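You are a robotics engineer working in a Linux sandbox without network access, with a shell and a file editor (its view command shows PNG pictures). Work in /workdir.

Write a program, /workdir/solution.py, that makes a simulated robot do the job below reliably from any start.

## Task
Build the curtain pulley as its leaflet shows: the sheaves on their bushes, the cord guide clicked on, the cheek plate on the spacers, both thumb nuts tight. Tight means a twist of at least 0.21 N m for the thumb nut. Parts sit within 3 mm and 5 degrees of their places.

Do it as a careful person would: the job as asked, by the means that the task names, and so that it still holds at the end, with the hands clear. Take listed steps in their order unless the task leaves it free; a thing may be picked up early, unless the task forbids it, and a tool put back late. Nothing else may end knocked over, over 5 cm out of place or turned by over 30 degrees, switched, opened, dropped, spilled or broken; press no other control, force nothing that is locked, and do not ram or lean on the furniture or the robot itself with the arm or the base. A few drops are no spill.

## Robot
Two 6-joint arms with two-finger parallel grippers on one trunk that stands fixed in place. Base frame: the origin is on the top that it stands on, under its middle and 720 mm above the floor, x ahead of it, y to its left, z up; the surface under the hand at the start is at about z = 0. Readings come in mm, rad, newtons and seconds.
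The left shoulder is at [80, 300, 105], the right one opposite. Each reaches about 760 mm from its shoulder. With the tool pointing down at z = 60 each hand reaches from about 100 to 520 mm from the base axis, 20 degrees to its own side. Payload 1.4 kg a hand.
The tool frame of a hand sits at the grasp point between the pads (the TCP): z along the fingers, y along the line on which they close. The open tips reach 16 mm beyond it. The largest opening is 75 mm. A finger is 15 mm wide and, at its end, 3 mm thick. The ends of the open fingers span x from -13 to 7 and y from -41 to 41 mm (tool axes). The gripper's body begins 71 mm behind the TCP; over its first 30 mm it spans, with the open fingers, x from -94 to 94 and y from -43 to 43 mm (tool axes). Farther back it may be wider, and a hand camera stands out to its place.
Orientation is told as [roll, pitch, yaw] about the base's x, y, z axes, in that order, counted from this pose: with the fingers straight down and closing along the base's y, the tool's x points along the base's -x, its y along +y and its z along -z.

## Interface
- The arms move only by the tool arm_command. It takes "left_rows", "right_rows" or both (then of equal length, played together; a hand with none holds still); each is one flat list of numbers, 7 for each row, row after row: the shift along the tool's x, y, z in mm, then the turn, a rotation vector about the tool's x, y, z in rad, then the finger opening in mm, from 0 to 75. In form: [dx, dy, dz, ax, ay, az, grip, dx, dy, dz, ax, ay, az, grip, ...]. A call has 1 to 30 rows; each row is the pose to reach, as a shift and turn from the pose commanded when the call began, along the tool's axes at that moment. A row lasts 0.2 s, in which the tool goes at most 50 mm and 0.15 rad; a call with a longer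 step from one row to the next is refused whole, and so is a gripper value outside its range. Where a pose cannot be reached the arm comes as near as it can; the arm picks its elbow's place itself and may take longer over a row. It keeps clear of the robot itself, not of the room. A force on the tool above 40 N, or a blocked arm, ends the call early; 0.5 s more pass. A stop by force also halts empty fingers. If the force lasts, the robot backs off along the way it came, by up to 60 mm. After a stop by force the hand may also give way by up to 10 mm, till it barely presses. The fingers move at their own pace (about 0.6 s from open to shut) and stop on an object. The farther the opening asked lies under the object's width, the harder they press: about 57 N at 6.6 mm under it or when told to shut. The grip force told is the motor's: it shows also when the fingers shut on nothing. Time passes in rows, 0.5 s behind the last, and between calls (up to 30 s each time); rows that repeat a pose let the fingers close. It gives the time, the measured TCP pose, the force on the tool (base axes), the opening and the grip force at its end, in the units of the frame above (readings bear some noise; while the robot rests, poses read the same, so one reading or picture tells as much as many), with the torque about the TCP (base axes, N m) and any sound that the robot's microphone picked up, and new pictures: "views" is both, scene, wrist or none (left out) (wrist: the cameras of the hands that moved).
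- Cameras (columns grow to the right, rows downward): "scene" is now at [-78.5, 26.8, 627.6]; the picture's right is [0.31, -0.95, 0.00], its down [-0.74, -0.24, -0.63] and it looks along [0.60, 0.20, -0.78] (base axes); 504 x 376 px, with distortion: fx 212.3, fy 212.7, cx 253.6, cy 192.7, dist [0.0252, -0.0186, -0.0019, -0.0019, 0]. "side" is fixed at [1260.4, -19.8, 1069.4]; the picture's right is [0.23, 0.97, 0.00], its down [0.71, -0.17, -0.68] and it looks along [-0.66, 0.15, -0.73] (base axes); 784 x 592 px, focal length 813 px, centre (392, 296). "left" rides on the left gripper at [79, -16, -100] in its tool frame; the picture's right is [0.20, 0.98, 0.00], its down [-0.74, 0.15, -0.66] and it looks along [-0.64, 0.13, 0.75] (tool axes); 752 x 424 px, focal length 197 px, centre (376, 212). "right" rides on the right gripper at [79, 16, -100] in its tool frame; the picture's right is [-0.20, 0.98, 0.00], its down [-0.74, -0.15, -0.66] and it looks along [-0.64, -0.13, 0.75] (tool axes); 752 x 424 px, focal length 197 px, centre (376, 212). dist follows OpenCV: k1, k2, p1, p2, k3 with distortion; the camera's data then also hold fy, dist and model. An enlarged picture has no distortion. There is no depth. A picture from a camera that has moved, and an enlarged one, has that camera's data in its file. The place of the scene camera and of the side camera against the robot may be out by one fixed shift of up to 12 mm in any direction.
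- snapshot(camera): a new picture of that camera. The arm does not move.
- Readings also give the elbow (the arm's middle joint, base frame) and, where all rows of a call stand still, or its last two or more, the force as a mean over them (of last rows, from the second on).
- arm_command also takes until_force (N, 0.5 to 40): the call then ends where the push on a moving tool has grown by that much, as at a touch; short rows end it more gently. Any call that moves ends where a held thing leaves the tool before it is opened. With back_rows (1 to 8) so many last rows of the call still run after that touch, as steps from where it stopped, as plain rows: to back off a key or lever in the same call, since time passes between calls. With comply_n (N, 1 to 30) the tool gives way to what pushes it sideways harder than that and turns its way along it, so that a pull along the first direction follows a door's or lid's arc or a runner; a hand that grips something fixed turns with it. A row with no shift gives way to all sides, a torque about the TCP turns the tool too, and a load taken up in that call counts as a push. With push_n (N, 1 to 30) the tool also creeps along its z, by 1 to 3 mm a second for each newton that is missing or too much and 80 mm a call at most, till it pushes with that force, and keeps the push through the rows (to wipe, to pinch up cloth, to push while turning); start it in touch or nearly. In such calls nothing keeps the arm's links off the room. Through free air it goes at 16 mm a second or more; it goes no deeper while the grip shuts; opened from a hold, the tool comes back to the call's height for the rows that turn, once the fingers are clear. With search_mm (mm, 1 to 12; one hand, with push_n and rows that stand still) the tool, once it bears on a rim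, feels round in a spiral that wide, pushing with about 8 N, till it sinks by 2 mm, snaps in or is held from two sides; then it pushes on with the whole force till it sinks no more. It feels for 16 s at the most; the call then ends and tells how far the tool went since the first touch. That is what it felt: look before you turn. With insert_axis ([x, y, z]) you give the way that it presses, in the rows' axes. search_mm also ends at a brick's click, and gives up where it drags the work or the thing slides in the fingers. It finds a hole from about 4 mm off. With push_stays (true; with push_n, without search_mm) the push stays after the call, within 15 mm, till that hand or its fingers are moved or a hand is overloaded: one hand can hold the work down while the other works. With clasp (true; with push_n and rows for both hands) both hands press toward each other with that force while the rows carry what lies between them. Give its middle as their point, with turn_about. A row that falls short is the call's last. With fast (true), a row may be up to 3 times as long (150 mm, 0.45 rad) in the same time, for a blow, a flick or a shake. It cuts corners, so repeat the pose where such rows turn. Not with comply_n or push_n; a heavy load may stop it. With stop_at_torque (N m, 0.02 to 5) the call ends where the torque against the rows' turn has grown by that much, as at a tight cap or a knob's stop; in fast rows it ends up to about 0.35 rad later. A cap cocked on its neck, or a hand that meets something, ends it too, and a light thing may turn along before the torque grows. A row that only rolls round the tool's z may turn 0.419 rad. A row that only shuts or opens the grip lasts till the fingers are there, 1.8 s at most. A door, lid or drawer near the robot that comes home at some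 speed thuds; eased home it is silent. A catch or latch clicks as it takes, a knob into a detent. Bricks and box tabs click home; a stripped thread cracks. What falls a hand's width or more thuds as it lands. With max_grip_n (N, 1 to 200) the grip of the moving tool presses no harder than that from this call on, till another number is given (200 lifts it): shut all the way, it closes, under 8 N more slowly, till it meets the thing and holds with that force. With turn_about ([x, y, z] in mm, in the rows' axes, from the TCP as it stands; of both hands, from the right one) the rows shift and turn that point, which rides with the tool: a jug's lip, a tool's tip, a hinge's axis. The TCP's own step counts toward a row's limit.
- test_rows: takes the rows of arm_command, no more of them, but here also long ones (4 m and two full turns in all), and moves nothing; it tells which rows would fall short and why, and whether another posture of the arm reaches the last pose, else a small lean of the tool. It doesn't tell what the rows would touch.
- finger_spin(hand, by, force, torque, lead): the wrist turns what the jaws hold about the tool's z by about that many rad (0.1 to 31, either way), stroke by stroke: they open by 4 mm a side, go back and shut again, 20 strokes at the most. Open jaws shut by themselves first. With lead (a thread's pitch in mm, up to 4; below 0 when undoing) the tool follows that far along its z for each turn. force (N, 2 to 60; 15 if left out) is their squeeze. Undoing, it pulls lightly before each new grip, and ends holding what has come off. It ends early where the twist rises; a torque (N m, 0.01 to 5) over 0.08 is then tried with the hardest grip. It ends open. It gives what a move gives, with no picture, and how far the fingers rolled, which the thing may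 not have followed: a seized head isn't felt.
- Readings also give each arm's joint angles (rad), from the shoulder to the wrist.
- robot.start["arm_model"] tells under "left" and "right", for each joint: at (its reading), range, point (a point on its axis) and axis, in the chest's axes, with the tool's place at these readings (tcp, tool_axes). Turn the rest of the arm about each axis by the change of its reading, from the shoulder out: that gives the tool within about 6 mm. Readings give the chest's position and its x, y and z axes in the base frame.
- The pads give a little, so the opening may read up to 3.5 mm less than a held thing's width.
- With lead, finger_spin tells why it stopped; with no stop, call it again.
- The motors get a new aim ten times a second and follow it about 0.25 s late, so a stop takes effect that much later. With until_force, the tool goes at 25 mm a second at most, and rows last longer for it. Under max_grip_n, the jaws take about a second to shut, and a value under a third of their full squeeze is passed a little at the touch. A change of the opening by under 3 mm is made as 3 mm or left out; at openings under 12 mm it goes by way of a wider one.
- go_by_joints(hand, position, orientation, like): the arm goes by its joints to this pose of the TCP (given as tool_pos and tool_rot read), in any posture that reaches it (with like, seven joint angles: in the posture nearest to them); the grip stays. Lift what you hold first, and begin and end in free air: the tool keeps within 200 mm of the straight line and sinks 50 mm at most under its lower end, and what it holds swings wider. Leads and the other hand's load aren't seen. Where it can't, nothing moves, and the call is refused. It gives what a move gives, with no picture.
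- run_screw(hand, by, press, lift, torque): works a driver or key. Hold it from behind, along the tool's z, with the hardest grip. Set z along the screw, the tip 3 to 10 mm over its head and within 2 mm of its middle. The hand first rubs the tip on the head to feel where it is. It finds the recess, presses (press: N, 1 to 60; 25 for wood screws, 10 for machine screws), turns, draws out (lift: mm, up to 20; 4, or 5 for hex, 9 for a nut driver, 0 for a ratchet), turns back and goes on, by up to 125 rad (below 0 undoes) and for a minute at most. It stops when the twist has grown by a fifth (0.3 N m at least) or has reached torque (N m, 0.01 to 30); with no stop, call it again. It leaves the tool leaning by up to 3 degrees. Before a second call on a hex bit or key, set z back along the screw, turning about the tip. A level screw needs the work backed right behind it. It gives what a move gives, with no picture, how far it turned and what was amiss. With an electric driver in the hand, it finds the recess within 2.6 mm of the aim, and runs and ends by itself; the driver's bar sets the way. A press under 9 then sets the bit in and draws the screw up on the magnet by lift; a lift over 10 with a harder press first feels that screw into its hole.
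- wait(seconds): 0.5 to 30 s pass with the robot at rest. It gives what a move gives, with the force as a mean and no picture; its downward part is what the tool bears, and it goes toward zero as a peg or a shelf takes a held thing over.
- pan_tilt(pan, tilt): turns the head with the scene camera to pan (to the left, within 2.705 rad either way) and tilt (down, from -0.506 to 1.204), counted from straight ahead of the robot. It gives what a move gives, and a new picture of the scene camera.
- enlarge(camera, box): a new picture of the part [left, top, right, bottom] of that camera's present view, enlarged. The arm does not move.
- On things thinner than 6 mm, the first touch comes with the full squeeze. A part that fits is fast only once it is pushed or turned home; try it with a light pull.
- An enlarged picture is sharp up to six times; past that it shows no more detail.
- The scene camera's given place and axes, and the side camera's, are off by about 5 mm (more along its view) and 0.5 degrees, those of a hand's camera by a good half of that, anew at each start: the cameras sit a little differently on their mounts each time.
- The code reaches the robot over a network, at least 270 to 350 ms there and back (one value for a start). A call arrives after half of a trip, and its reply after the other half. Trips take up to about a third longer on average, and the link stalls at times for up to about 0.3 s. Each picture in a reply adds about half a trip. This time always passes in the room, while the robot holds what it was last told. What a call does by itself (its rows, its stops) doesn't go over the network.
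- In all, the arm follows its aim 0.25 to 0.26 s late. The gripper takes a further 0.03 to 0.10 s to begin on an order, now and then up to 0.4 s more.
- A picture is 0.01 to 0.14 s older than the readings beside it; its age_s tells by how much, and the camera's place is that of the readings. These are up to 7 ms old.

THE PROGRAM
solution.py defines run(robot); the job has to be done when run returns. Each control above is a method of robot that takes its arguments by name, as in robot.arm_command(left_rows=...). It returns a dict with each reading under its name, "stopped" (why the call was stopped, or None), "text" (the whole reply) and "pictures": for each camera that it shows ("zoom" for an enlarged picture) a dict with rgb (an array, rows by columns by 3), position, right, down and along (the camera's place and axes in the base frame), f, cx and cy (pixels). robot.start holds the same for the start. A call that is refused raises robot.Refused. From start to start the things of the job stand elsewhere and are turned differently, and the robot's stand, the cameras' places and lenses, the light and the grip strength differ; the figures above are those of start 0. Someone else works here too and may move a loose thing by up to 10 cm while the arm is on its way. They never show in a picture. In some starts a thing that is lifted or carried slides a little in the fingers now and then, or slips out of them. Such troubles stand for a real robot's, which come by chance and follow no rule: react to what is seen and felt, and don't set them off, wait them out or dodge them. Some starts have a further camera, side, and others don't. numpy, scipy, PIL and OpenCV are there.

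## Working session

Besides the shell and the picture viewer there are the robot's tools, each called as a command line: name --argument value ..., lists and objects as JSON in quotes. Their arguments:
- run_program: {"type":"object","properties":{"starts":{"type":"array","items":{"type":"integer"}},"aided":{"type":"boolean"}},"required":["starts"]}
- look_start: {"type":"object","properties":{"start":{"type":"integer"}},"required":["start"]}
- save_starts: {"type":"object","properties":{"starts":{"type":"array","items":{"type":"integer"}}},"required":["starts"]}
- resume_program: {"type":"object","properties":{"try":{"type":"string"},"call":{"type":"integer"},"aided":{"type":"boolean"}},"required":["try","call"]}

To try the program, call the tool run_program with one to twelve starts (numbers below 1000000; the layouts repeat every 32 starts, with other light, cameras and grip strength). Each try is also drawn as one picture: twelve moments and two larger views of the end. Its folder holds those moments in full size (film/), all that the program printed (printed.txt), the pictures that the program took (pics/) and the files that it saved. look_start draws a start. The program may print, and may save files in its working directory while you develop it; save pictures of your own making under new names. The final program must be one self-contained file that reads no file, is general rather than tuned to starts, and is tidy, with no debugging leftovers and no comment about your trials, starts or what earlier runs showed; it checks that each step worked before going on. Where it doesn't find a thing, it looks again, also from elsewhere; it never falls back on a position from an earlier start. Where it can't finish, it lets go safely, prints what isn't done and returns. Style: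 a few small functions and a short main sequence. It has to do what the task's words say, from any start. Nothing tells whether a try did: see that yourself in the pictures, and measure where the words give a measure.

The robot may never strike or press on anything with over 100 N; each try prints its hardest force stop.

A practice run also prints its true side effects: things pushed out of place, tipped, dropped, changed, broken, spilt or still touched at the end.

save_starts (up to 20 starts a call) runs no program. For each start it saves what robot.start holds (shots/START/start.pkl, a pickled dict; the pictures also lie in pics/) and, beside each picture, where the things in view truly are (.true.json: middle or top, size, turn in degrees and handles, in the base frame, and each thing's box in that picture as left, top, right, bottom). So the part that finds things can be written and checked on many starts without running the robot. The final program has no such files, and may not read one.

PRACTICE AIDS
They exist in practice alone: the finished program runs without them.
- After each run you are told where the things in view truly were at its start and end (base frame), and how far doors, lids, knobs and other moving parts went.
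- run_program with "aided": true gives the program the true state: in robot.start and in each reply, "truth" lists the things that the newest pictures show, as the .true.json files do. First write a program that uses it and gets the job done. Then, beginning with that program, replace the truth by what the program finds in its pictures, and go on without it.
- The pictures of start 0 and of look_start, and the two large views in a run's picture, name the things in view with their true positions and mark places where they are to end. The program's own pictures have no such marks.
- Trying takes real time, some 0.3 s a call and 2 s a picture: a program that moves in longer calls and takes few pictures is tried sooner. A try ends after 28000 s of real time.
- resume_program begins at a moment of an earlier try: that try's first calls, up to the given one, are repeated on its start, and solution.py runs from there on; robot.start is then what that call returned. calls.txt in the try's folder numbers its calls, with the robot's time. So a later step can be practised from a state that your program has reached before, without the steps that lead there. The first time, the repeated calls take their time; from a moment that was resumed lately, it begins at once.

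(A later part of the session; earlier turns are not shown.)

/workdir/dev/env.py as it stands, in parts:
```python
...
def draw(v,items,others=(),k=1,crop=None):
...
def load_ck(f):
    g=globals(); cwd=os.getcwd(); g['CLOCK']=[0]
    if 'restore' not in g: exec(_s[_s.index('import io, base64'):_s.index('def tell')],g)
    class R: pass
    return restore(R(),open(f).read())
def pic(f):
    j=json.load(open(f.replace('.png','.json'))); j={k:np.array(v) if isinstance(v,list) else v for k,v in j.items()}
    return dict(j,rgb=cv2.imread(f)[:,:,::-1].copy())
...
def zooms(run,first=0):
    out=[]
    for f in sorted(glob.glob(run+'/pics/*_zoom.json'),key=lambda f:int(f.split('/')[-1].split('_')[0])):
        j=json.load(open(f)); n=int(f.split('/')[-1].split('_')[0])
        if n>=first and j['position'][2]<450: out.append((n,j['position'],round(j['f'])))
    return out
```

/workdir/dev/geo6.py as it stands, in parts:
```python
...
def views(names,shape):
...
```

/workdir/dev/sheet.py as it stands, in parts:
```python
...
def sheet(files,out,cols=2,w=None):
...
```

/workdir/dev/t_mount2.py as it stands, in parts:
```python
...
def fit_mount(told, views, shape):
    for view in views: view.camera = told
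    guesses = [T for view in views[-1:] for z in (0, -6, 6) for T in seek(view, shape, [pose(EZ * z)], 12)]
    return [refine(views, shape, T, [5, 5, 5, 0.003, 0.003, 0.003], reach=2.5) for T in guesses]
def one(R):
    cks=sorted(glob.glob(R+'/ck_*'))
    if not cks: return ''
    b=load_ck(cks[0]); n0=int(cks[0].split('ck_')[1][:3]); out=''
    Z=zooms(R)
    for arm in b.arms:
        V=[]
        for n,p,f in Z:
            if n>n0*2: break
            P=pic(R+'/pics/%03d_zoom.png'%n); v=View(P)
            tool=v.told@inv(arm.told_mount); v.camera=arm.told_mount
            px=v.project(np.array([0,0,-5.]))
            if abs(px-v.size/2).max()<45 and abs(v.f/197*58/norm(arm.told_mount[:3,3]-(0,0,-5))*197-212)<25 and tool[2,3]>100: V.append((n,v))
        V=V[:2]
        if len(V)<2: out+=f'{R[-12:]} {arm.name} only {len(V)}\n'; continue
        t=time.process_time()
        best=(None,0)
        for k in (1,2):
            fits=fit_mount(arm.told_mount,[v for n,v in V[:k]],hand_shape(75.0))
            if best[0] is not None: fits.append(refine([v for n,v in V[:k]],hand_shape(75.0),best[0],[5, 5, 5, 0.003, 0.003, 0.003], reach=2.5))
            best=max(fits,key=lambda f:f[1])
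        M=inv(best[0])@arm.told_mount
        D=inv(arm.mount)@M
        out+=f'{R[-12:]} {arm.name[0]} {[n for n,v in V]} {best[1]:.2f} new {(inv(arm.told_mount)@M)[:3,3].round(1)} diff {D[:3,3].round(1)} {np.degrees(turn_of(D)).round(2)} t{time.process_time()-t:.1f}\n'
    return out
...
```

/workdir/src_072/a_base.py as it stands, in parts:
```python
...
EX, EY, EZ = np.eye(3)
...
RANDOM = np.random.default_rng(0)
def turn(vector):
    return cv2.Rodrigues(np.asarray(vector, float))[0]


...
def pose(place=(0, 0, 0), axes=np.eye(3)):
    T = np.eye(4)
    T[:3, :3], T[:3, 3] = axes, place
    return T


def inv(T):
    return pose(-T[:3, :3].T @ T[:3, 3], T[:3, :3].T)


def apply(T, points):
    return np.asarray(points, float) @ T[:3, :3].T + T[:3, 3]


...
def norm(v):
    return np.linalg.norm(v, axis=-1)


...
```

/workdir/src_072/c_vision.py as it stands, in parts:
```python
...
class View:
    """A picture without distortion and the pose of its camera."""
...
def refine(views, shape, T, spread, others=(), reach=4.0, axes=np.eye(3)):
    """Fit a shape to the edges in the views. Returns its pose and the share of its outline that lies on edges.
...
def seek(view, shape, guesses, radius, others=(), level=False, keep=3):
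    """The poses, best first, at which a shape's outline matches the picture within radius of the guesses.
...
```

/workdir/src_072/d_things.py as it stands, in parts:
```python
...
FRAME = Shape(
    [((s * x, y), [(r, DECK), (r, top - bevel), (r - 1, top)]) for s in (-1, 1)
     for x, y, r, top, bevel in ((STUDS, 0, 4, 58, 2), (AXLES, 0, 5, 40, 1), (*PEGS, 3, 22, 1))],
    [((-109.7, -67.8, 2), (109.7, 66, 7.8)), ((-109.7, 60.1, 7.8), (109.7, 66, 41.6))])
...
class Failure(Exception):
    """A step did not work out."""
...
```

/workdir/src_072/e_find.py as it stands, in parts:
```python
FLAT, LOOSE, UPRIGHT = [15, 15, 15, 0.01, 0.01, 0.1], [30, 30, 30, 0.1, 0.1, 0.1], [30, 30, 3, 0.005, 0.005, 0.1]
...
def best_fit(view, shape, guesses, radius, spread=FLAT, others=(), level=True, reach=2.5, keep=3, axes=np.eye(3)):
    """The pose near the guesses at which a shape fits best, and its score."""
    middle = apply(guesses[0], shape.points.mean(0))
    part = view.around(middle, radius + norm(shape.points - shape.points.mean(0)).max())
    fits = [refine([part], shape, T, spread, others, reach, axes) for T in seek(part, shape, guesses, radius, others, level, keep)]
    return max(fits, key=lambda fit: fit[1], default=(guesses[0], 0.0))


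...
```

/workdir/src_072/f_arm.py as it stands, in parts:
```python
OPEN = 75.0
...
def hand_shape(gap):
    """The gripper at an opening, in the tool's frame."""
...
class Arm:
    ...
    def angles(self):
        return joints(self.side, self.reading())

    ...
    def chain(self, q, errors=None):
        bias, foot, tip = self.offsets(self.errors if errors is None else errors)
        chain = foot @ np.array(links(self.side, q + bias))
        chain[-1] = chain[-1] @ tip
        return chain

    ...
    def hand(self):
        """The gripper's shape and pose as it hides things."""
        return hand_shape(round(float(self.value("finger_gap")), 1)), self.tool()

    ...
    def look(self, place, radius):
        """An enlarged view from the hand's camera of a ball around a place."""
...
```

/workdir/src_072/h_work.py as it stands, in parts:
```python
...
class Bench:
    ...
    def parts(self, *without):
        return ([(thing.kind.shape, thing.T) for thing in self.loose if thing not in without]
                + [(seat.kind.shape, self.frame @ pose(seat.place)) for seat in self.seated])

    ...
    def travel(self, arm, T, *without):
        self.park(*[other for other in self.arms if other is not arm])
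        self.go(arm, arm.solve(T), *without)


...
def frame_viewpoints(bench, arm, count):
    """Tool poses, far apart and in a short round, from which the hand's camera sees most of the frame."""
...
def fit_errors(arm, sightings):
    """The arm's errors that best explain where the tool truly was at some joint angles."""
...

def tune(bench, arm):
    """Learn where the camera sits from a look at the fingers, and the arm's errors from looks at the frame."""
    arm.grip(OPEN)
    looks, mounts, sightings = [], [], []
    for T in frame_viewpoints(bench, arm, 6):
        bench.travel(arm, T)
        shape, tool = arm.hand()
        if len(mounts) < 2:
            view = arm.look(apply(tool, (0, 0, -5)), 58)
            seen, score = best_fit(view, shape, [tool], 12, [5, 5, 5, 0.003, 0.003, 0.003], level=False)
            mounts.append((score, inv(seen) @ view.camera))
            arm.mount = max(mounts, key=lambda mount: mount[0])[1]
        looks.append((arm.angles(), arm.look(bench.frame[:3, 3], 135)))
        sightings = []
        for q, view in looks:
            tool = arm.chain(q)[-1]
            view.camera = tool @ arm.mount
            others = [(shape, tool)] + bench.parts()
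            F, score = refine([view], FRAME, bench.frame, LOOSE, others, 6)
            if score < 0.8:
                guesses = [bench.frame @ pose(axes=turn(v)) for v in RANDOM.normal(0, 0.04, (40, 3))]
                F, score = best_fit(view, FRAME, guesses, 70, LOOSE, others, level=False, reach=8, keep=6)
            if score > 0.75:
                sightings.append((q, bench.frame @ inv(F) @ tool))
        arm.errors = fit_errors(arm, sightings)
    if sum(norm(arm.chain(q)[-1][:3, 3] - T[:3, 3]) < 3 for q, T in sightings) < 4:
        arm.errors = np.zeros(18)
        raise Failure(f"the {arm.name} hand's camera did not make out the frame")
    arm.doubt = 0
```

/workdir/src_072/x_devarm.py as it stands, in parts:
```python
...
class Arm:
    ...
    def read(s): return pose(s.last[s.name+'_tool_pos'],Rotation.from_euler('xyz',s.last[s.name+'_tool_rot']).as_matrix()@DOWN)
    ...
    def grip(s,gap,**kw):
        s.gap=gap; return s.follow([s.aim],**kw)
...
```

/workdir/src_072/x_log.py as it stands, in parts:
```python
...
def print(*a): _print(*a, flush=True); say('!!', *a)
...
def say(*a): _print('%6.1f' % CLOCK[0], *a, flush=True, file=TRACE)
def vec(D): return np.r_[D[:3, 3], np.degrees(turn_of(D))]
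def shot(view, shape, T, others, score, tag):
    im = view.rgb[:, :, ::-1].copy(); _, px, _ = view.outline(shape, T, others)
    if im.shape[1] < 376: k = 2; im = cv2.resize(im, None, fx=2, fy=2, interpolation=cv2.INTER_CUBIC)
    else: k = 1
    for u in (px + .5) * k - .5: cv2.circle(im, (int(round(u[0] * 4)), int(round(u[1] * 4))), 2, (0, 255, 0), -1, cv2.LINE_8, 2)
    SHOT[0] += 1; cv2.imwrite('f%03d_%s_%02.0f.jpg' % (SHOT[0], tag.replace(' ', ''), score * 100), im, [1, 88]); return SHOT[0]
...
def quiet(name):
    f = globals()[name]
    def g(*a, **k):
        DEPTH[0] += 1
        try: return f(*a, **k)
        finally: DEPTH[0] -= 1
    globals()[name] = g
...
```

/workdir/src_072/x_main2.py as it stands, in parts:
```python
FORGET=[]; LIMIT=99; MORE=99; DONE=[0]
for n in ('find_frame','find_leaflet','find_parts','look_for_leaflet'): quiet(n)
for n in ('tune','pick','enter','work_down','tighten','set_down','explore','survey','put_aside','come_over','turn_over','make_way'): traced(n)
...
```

```bash
cd /workdir/dev; python3 - <<'EOF'
s=open('t_mount2.py').read()
s=s.replace("        V=V[:2]\n","        V=V[:2] if arm.side<0 else V[2:4]\n")
s=s.replace("if abs(px-v.size/2).max()<45 and","if abs(px-v.size/2).max()<150 and")
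open('t_mount2.py','w').write(s)
EOF
OMP_NUM_THREADS=1 python3 t_mount2.py ../runs/072_start* ../runs/070_start* | grep " l "
```

```text
072_start153 l [56, 63] 0.30 new [7.4 5.  6.1] diff [5.7 8.  9.9] [ 0.11 -0.11 -0.05] t0.6
072_start255 l [53, 54] 0.26 new [-6.5  4.8  8.7] diff [-6.6  2.9  8.9] [ 0.28 -0.07  0.03] t0.7
072_start287 l [53, 54] 0.35 new [-7.1 -6.4  0.4] diff [-1.4 -9.6  3.8] [0.02 0.05 0.13] t0.6
072_start387 l [54, 55] 0.29 new [ -3.7 -11.6   6.3] diff [-5.7 -9.1 -0.9] [ 0.09 -0.01  0.13] t0.6
072_start393 l [45, 66] 0.53 new [-3.5  4.   5. ] diff [ 0.1  0.3 -0.1] [0.14 0.02 0.08] t0.6
072_start419 l [47, 68] 0.61 new [ 2.3 -2.5  4.3] diff [-0. -0.  0.] [ 0.  0. -0.] t0.6
072_start425 l [53, 73] 0.55 new [-0.8 -0.7  0.7] diff [0.1 0.2 0.2] [ 0.11 -0.06 -0.  ] t0.6
072_start451 l [67, 68] 0.86 new [-1.2  0.9 -2.7] diff [ 0.1  0.1 -0.3] [ 0.03 -0.05 -0.09] t0.6
072_start483 l [67, 68] 0.85 new [-3.2  0.5  6.2] diff [-0.1 -0.  -0. ] [ 0.    0.04 -0.03] t0.6
/072_start65 l [45, 59] 0.28 new [ 0.7 -0.2  4.7] diff [2.4 2.2 5.9] [ 0.16 -0.16 -0.21] t0.6
/072_start66 l [47, 67] 0.63 new [ 1.6 -1.6 -5.5] diff [-0. -0.  0.] [-0.  0. -0.] t0.6
/072_start68 l [55, 75] 0.52 new [-1.4  3.6 -5. ] diff [-0.   0.  -0.2] [0.   0.   0.01] t0.6
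070_start103 l [54, 74] 0.55 new [-0.3  0.5 -2.7] diff [0.1 0.1 0.1] [0.05 0.03 0.16] t0.6
070_start109 l [46, 69] 0.53 new [-0.8  1.8 -0.6] diff [ 0.2  0.3 -0.3] [ 0.11 -0.05  0.03] t0.7
070_start114 l [54, 64] 0.31 new [-10.8  -5.7  -1.1] diff [-11.1  -6.5   2.1] [ 0.21 -0.07  0.05] t0.6
070_start117 l [53, 54] 0.29 new [-2.4 -3.3  6.9] diff [-1.5 -3.1  4.2] [0.43 0.03 0.27] t0.6
070_start121 l [48, 68] 0.50 new [1.2 0.5 2.7] diff [ 0.1  0.3 -0.3] [ 0.1  -0.04  0.02] t0.7
070_start223 l [45, 52] 0.36 new [-7.6 -4.   2.1] diff [-7.6 -4.2  6.7] [ 0.24 -0.12 -0.13] t0.6
070_start291 l [67, 75] 0.58 new [ 0.5 -1.8  0.3] diff [ 0.1  0.2 -0.1] [ 0.1  -0.06  0.03] t0.6
070_start297 l [53, 54] 0.31 new [-6.  -5.2  3. ] diff [-9.  -5.9  5.2] [-0.03  0.03  0.19] t0.6
070_start323 l [46, 50] 0.32 new [ -4.5 -15.1   9.6] diff [ -2.9 -15.6  18.7] [ 0.14 -0.09 -0.03] t0.6
070_start329 l [53, 74] 0.55 new [-1.2  1.1  3.7] diff [ 0.1  0.4 -0.5] [ 0.14 -0.04  0.01] t0.6
070_start355 l [47, 48] 0.44 new [-7.9 -4.8  1.9] diff [-5.6 -4.3  3.1] [ 0.25 -0.17 -0.29] t0.6
070_start361 l [70, 71] 0.81 new [-2.1 -0.6 -4.3] diff [-0.  -0.   0.5] [ 0.02 -0.01 -0.03] t0.6
```

```bash
cd /workdir; sed -n 56,100p runs/072_start287/calls.txt | cut -c1-170; ls runs/072_start287/pics | sed -n 90,130p | tr '\n' ' '
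```

```text
56 161.2 s arm_command
57 168.4 s arm_command
58 175.2 s arm_command
59 176.9 s arm_command
60 177.3 s enlarge
61 178.0 s enlarge
62 186.4 s arm_command
63 192.7 s arm_command
64 193.0 s enlarge
65 193.7 s enlarge
66 200.4 s arm_command
67 200.8 s enlarge
68 206.3 s arm_command
69 206.7 s enlarge
70 213.5 s arm_command
71 213.9 s enlarge
72 220.2 s arm_command
73 220.7 s enlarge
74 225.2 s arm_command
75 232.2 s arm_command
76 234.4 s arm_command
77 234.8 s enlarge
78 237.1 s arm_command
79 238.2 s arm_command
80 239.3 s arm_command
81 240.4 s arm_command
82 241.8 s arm_command
83 243.2 s arm_command
84 248.0 s arm_command
85 248.4 s enlarge
86 250.1 s enlarge
87 252.2 s arm_command
88 253.3 s arm_command
89 254.4 s arm_command
90 255.4 s arm_command
91 255.8 s enlarge
92 256.9 s enlarge
93 259.1 s arm_command
94 260.4 s arm_command
95 261.6 s arm_command
96 262.7 s arm_command
97 263.1 s enlarge
98 264.3 s enlarge
99 267.5 s arm_command
100 267.9 s enlarge
084_zoom.png 087_zoom.json 087_zoom.png 089_zoom.json 089_zoom.png 092_zoom.json 092_zoom.png 097_zoom.json 097_zoom.png 106_zoom.json 106_zoom.png 107_zoom.json 107_zoom.png 112_zoom.json 112_zoom.png 113_zoom.json 113_zoom.png 119_zoom.json 119_zoom.png 120_zoom.json 120_zoom.png 122_zoom.json 122_zoom.png 123_zoom.json 123_zoom.png 125_zoom.json 125_zoom.png 126_zoom.json 126_zoom.png 129_zoom.json 129_zoom.png 130_zoom.json 130_zoom.png 134_zoom.json 134_zoom.png 135_zoom.json 135_zoom.png 145_zoom.json 145_zoom.png 155_zoom.json 155_zoom.png 
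```

```bash
cd /workdir/dev; python3 - <<'EOF'
s=open('t_mount2.py').read()
a=s.index("    Z=zooms(R)\n"); b=s.index("        if len(V)<2")
s=s[:a]+'''    Z=zooms(R)
    pairs=[z[0] for z,w in zip(Z,Z[1:]) if w[0]==z[0]+1 and norm(np.subtract(z[1],w[1]))<1][:4]
    for arm in b.arms:
        V=[(n,View(pic(R+'/pics/%03d_zoom.png'%n))) for n in (pairs[:2] if arm.side<0 else pairs[2:])]
'''+s[b:]
open('t_mount2.py','w').write(s)
EOF
OMP_NUM_THREADS=1 python3 t_mount2.py ../runs/072_start* ../runs/070_start* | grep " l "
```

```text
072_start153 l [78, 81] 0.86 new [ 1.5 -3.1 -3.6] diff [-0.1 -0.   0.1] [-0.05  0.03 -0.05] t0.6
072_start255 l [73, 76] 0.84 new [ 0.1  1.8 -0.4] diff [-0.1 -0.  -0.2] [-0.04  0.02 -0.02] t0.6
072_start287 l [81, 106] 0.66 new [-3.1  1.6  6.6] diff [ 2.7 -1.5 10. ] [-0.13  0.15  0.31] t0.5
072_start387 l [80, 112] 0.70 new [ 2.  -2.4  7.1] diff [-0.  0.  0.] [0.03 0.02 0.01] t0.5
072_start393 l [66, 69] 0.79 new [-3.5  3.7  5.1] diff [ 0.   0.1 -0.1] [0.01 0.01 0.02] t0.6
072_start419 l [68, 72] 0.87 new [ 2.1 -2.7  4.3] diff [-0.2 -0.2  0.1] [-0.11  0.09 -0.02] t0.6
072_start425 l [73, 77] 0.84 new [-0.9 -0.9  0.7] diff [0.  0.  0.2] [ 0.03 -0.01 -0.03] t0.6
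072_start451 l [67, 73] 0.87 new [-1.2  0.8 -2.6] diff [ 0.   0.1 -0.2] [ 0.02 -0.02 -0.03] t0.6
072_start483 l [67, 73] 0.83 new [-3.2  0.4  6.2] diff [-0.1 -0.1 -0.1] [-0.04  0.07  0.02] t0.6
/072_start65 l [67, 71] 0.83 new [-1.9 -2.5 -1.1] diff [-0.2 -0.1  0.1] [-0.09  0.07 -0.02] t0.6
/072_start66 l [67, 72] 0.86 new [ 1.4 -1.9 -5.4] diff [-0.2 -0.3  0.1] [-0.13  0.04 -0.11] t0.6
/072_start68 l [75, 79] 0.86 new [-1.5  3.2 -5.2] diff [-0.2 -0.4 -0.3] [-0.25  0.05 -0.05] t0.6
070_start103 l [74, 78] 0.80 new [-0.5  0.4 -2.6] diff [-0.1 -0.1  0.2] [-0.03  0.05  0.04] t0.6
070_start109 l [69, 72] 0.88 new [-1.   1.6 -0.5] diff [ 0.   0.1 -0.2] [ 0.02 -0.   -0.  ] t0.6
070_start114 l [76, 80] 0.83 new [ 0.3  0.7 -3.2] diff [ 0.  -0.   0.1] [-0.    0.    0.02] t0.6
070_start117 l [77, 80] 0.87 new [-0.9 -0.1  2.6] diff [-0.   0.1 -0.1] [ 0.07  0.01 -0.01] t0.6
070_start121 l [68, 72] 0.81 new [1.1 0.3 2.9] diff [ 0.   0.1 -0.1] [ 0.03 -0.   -0.01] t0.6
070_start223 l [65, 69] 0.88 new [-0.1 -0.  -4.6] diff [-0.2 -0.3 -0. ] [-0.17  0.06 -0.02] t0.6
070_start291 l [75, 79] 0.87 new [ 0.4 -1.9  0.3] diff [-0.   0.1 -0.1] [ 0.04 -0.    0.  ] t0.6
070_start297 l [76, 79] 0.87 new [ 2.8  0.5 -2. ] diff [-0.2 -0.1  0.2] [-0.03  0.07 -0.09] t0.6
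070_start323 l [66, 70] 0.88 new [-1.7  0.3 -9.1] diff [-0.1 -0.2 -0. ] [-0.1   0.04 -0.03] t0.6
070_start329 l [74, 77] 0.81 new [-1.3  0.8  3.9] diff [ 0.   0.1 -0.3] [ 0.02 -0.01 -0.02] t0.6
070_start355 l [67, 72] 0.85 new [-2.5 -0.6 -1.2] diff [-0.1 -0.1 -0. ] [-0.06  0.07  0.  ] t0.6
070_start361 l [70, 73] 0.80 new [-2.3 -0.8 -4.5] diff [-0.2 -0.2  0.3] [-0.12  0.04 -0.06] t0.6
```

```bash
cd /workdir/dev; cat > t_mount3.py <<'EOF'
from env import *
from t_mount2 import fit_mount
R='/workdir/runs/072_start287'
b=load_ck(sorted(glob.glob(R+'/ck_*'))[0]); arm=b.arms[1]
print([(n,[int(a) for a in p],f) for n,p,f in zooms(R,75)][:12])
V=[View(pic(R+'/pics/%03d_zoom.png'%n)) for n in map(int,sys.argv[1:])]
for k in range(len(V)):
    for T,s in sorted(fit_mount(arm.told_mount,V[:k+1],hand_shape(75.0)),key=lambda f:-f[1]): print(k,'%.2f'%s,(inv(arm.told_mount)@inv(T)@arm.told_mount)[:3,3].round(1))
T,s=max(fit_mount(arm.told_mount,V,hand_shape(75.0)),key=lambda f:f[1])
sheet([draw(v,[(hand_shape(75.),T)]) for v in V],'s.png',2,752)
EOF
python3 t_mount3.py 81 84
```

```text
[(75, [344, 110, 248], 459), (77, [344, 110, 248], 406), (81, [380, -7, 338], 470), (82, [380, -7, 338], 573), (84, [147, 21, 280], 506), (87, [158, -37, 280], 522), (89, [173, 272, 196], 462), (92, [423, 292, 234], 520), (97, [91, 46, 176], 1177), (106, [258, 158, 204], 1058), (107, [258, 159, 204], 480), (112, [260, 161, 187], 1058)]
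0 0.64 [-2.8  2.1  6.9]
0 0.60 [-0.8  8.6 -4.2]
0 0.57 [-1.3  2.4  1.2]
0 0.57 [-1.5  6.   0.3]
0 0.54 [-1.5  2.2  2.2]
0 0.54 [ 1.1  4.1 -7.6]
0 0.48 [ 0.4  5.9 -5.9]
0 0.45 [-2.1  8.7  0.2]
0 0.41 [-0.9 -0.9  2.6]
1 0.77 [-3.1  1.4  6.9]
1 0.77 [-3.1  1.4  6.9]
1 0.59 [-0.8  8.5 -4.1]
1 0.58 [-1.4  2.3  1.7]
1 0.57 [-1.1  7.4 -1.7]
1 0.54 [-2.  -4.   8.6]
1 0.53 [-3.8  2.5  3.2]
1 0.51 [ 0.8  3.9 -6.7]
1 0.51 [-5.6  3.3 -3.9]
```

View /workdir/dev/s.png

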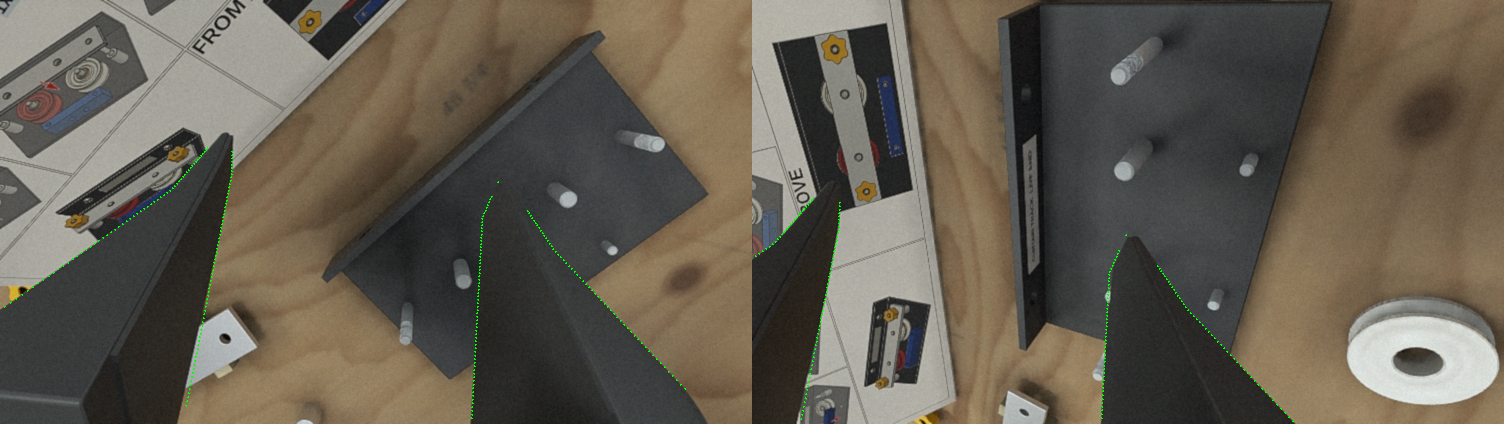

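```bash
cd /workdir; python3 - <<'EOF'
p='src/h_work.py'; s=open(p).read()
a=s.index("def tune(bench, arm):")
s=s[:a]+'''def fit_mount(arm, views):
    """Where the camera sits on the hand, from views of the open fingers before different backgrounds, and a score."""
    fingers, spread = arm.hand()[0], [5, 5, 5, 0.002, 0.002, 0.002]
    for view in views:
        view.camera = arm.told_mount
    guesses = [T for z in (-8, -4, 0, 4, 8) for T in seek(views[-1], fingers, [pose(EZ * z)], 12)]
    guesses.append(pose((arm.told_mount @ inv(arm.mount))[:3, 3]))
    seen, score = max((refine(views, fingers, T, spread, reach=2.5) for T in guesses), key=lambda fit: fit[1])
    return inv(seen) @ arm.told_mount, score


def place_tool(bench, arm, q, view):
    """Where the tool truly was at some joint angles, by its camera's view of the frame; None if that is unclear."""
    tool = arm.chain(q)[-1]
    view.camera, others = tool @ arm.mount, [(arm.hand()[0], tool)] + bench.parts()
    F, score = refine([view], FRAME, bench.frame, LOOSE, others, 6)
    if score < 0.8:
        guesses = [bench.frame @ pose(axes=turn(v)) for v in RANDOM.normal(0, 0.04, (40, 3))]
        F, score = best_fit(view, FRAME, guesses, 70, LOOSE, others, level=False, reach=8, keep=6)
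    return bench.frame @ inv(F) @ tool if score > 0.75 else None


def tune(bench, arm):
    """Learn where the camera sits from looks at the fingers, and the arm's errors from looks at the frame."""
    arm.grip(OPEN)
    finger_views, looks = [], []
    for T in frame_viewpoints(bench, arm, 6):
        bench.travel(arm, T)
        finger_views.append(arm.look(apply(arm.tool(), (0, 0, -5)), 58))
        arm.mount, score = fit_mount(arm, finger_views)
        looks.append((arm.angles(), arm.look(bench.frame[:3, 3], 135)))
        sightings = [(q, tool) for q, view in looks if (tool := place_tool(bench, arm, q, view)) is not None]
        arm.errors = fit_errors(arm, sightings)
    if score < 0.66 or sum(norm(arm.chain(q)[-1][:3, 3] - T[:3, 3]) < 3 for q, T in sightings) < 4:
        arm.errors = np.zeros(18)
        raise Failure(f"the {arm.name} hand's camera did not make out the fingers and the frame")
    arm.doubt = 0
'''
open(p,'w').write(s)
p='src/x_main2.py'; s=open(p).read()
s=s.replace("for n in ('find_frame','find_leaflet','find_parts','look_for_leaflet'): quiet(n)","for n in ('find_frame','find_leaflet','find_parts','look_for_leaflet','fit_mount'): quiet(n)\n_fit_mount=fit_mount\ndef fit_mount(arm,V):\n    M,s=_fit_mount(arm,V); say('   mount',len(V),'%.2f'%s,vec(inv(arm.told_mount)@M)); shot(V[-1],arm.hand()[0],arm.told_mount@inv(M),(),s,'hand'); return M,s")
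open(p,'w').write(s)
EOF
dev/mk.sh x_main2; cat dev/ts.sh
```

```text
1829 solution.py
#!/usr/bin/env python3
# very compact trace: dev/ts.sh RUNDIR...   (one line per step)
import sys,re,glob
def nums(l): return [float(x) for x in re.findall(r'-?\d+\.?\d*',l)]
for d in sys.argv[1:] or [sorted(glob.glob('/workdir/runs/*/'))[-1]]:
    out=d.rstrip('/').split('/')[-1]+':'; low=[]
    for l in open(d+'/trace.txt'):
        w=l.split(); 
        if len(w)<2: continue
        k=w[1]; r=l.split(None,2)[2].strip() if len(w)>2 else ''
        if k=='CHECKPOINT': out+=' |%s%s'%(w[2],w[3][:3] if w[3] not in('cord','cheek','thumb') else w[4][:3])
        elif k=='plan': out+=' %s%s%s'%(w[2],w[3],w[4] if w[4]!='t0' else '')
        elif k=='sight': out+=' %.0f'%nums(r)[2]
        elif k=='seated': out+=' S%s'%('NONE' if 'NONE' in r else '%.1f'%nums(r)[2])
        elif k=='twisted': out+='' if float(w[3])<.16 else '(T%s)'%w[3]
        elif k=='work_down': out+=' W' if '->' not in l else ''
        elif k in('set_down','put_aside','come_over','survey') and '->' not in l: out+=' <%s>'%k
        elif k=='found': out+=' MISS'+l.split('MISSING')[1].strip() if '[]' not in l else ''
        elif k=='!!': out+=' !!'+r[:110]
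        elif k=='STOPPED' and 'changed by as' not in l: out+=' STOP('+r[-45:]+')'
        elif k=='TEXT': out+=' {'+r[:30]+'}'
        elif k=='END': out+=' END'+r
        elif k=='fit' and nums(r.split(']')[1])[0]<.68 and '|' in out: out+=' ?%s%s:%.2f'%(w[2][:3],re.findall(r'\d+',r)[0],nums(r.split(']')[1])[0])
    print(out)
```

```bash
cd /workdir
cp -r src src_073
```

```text
(no output)
```

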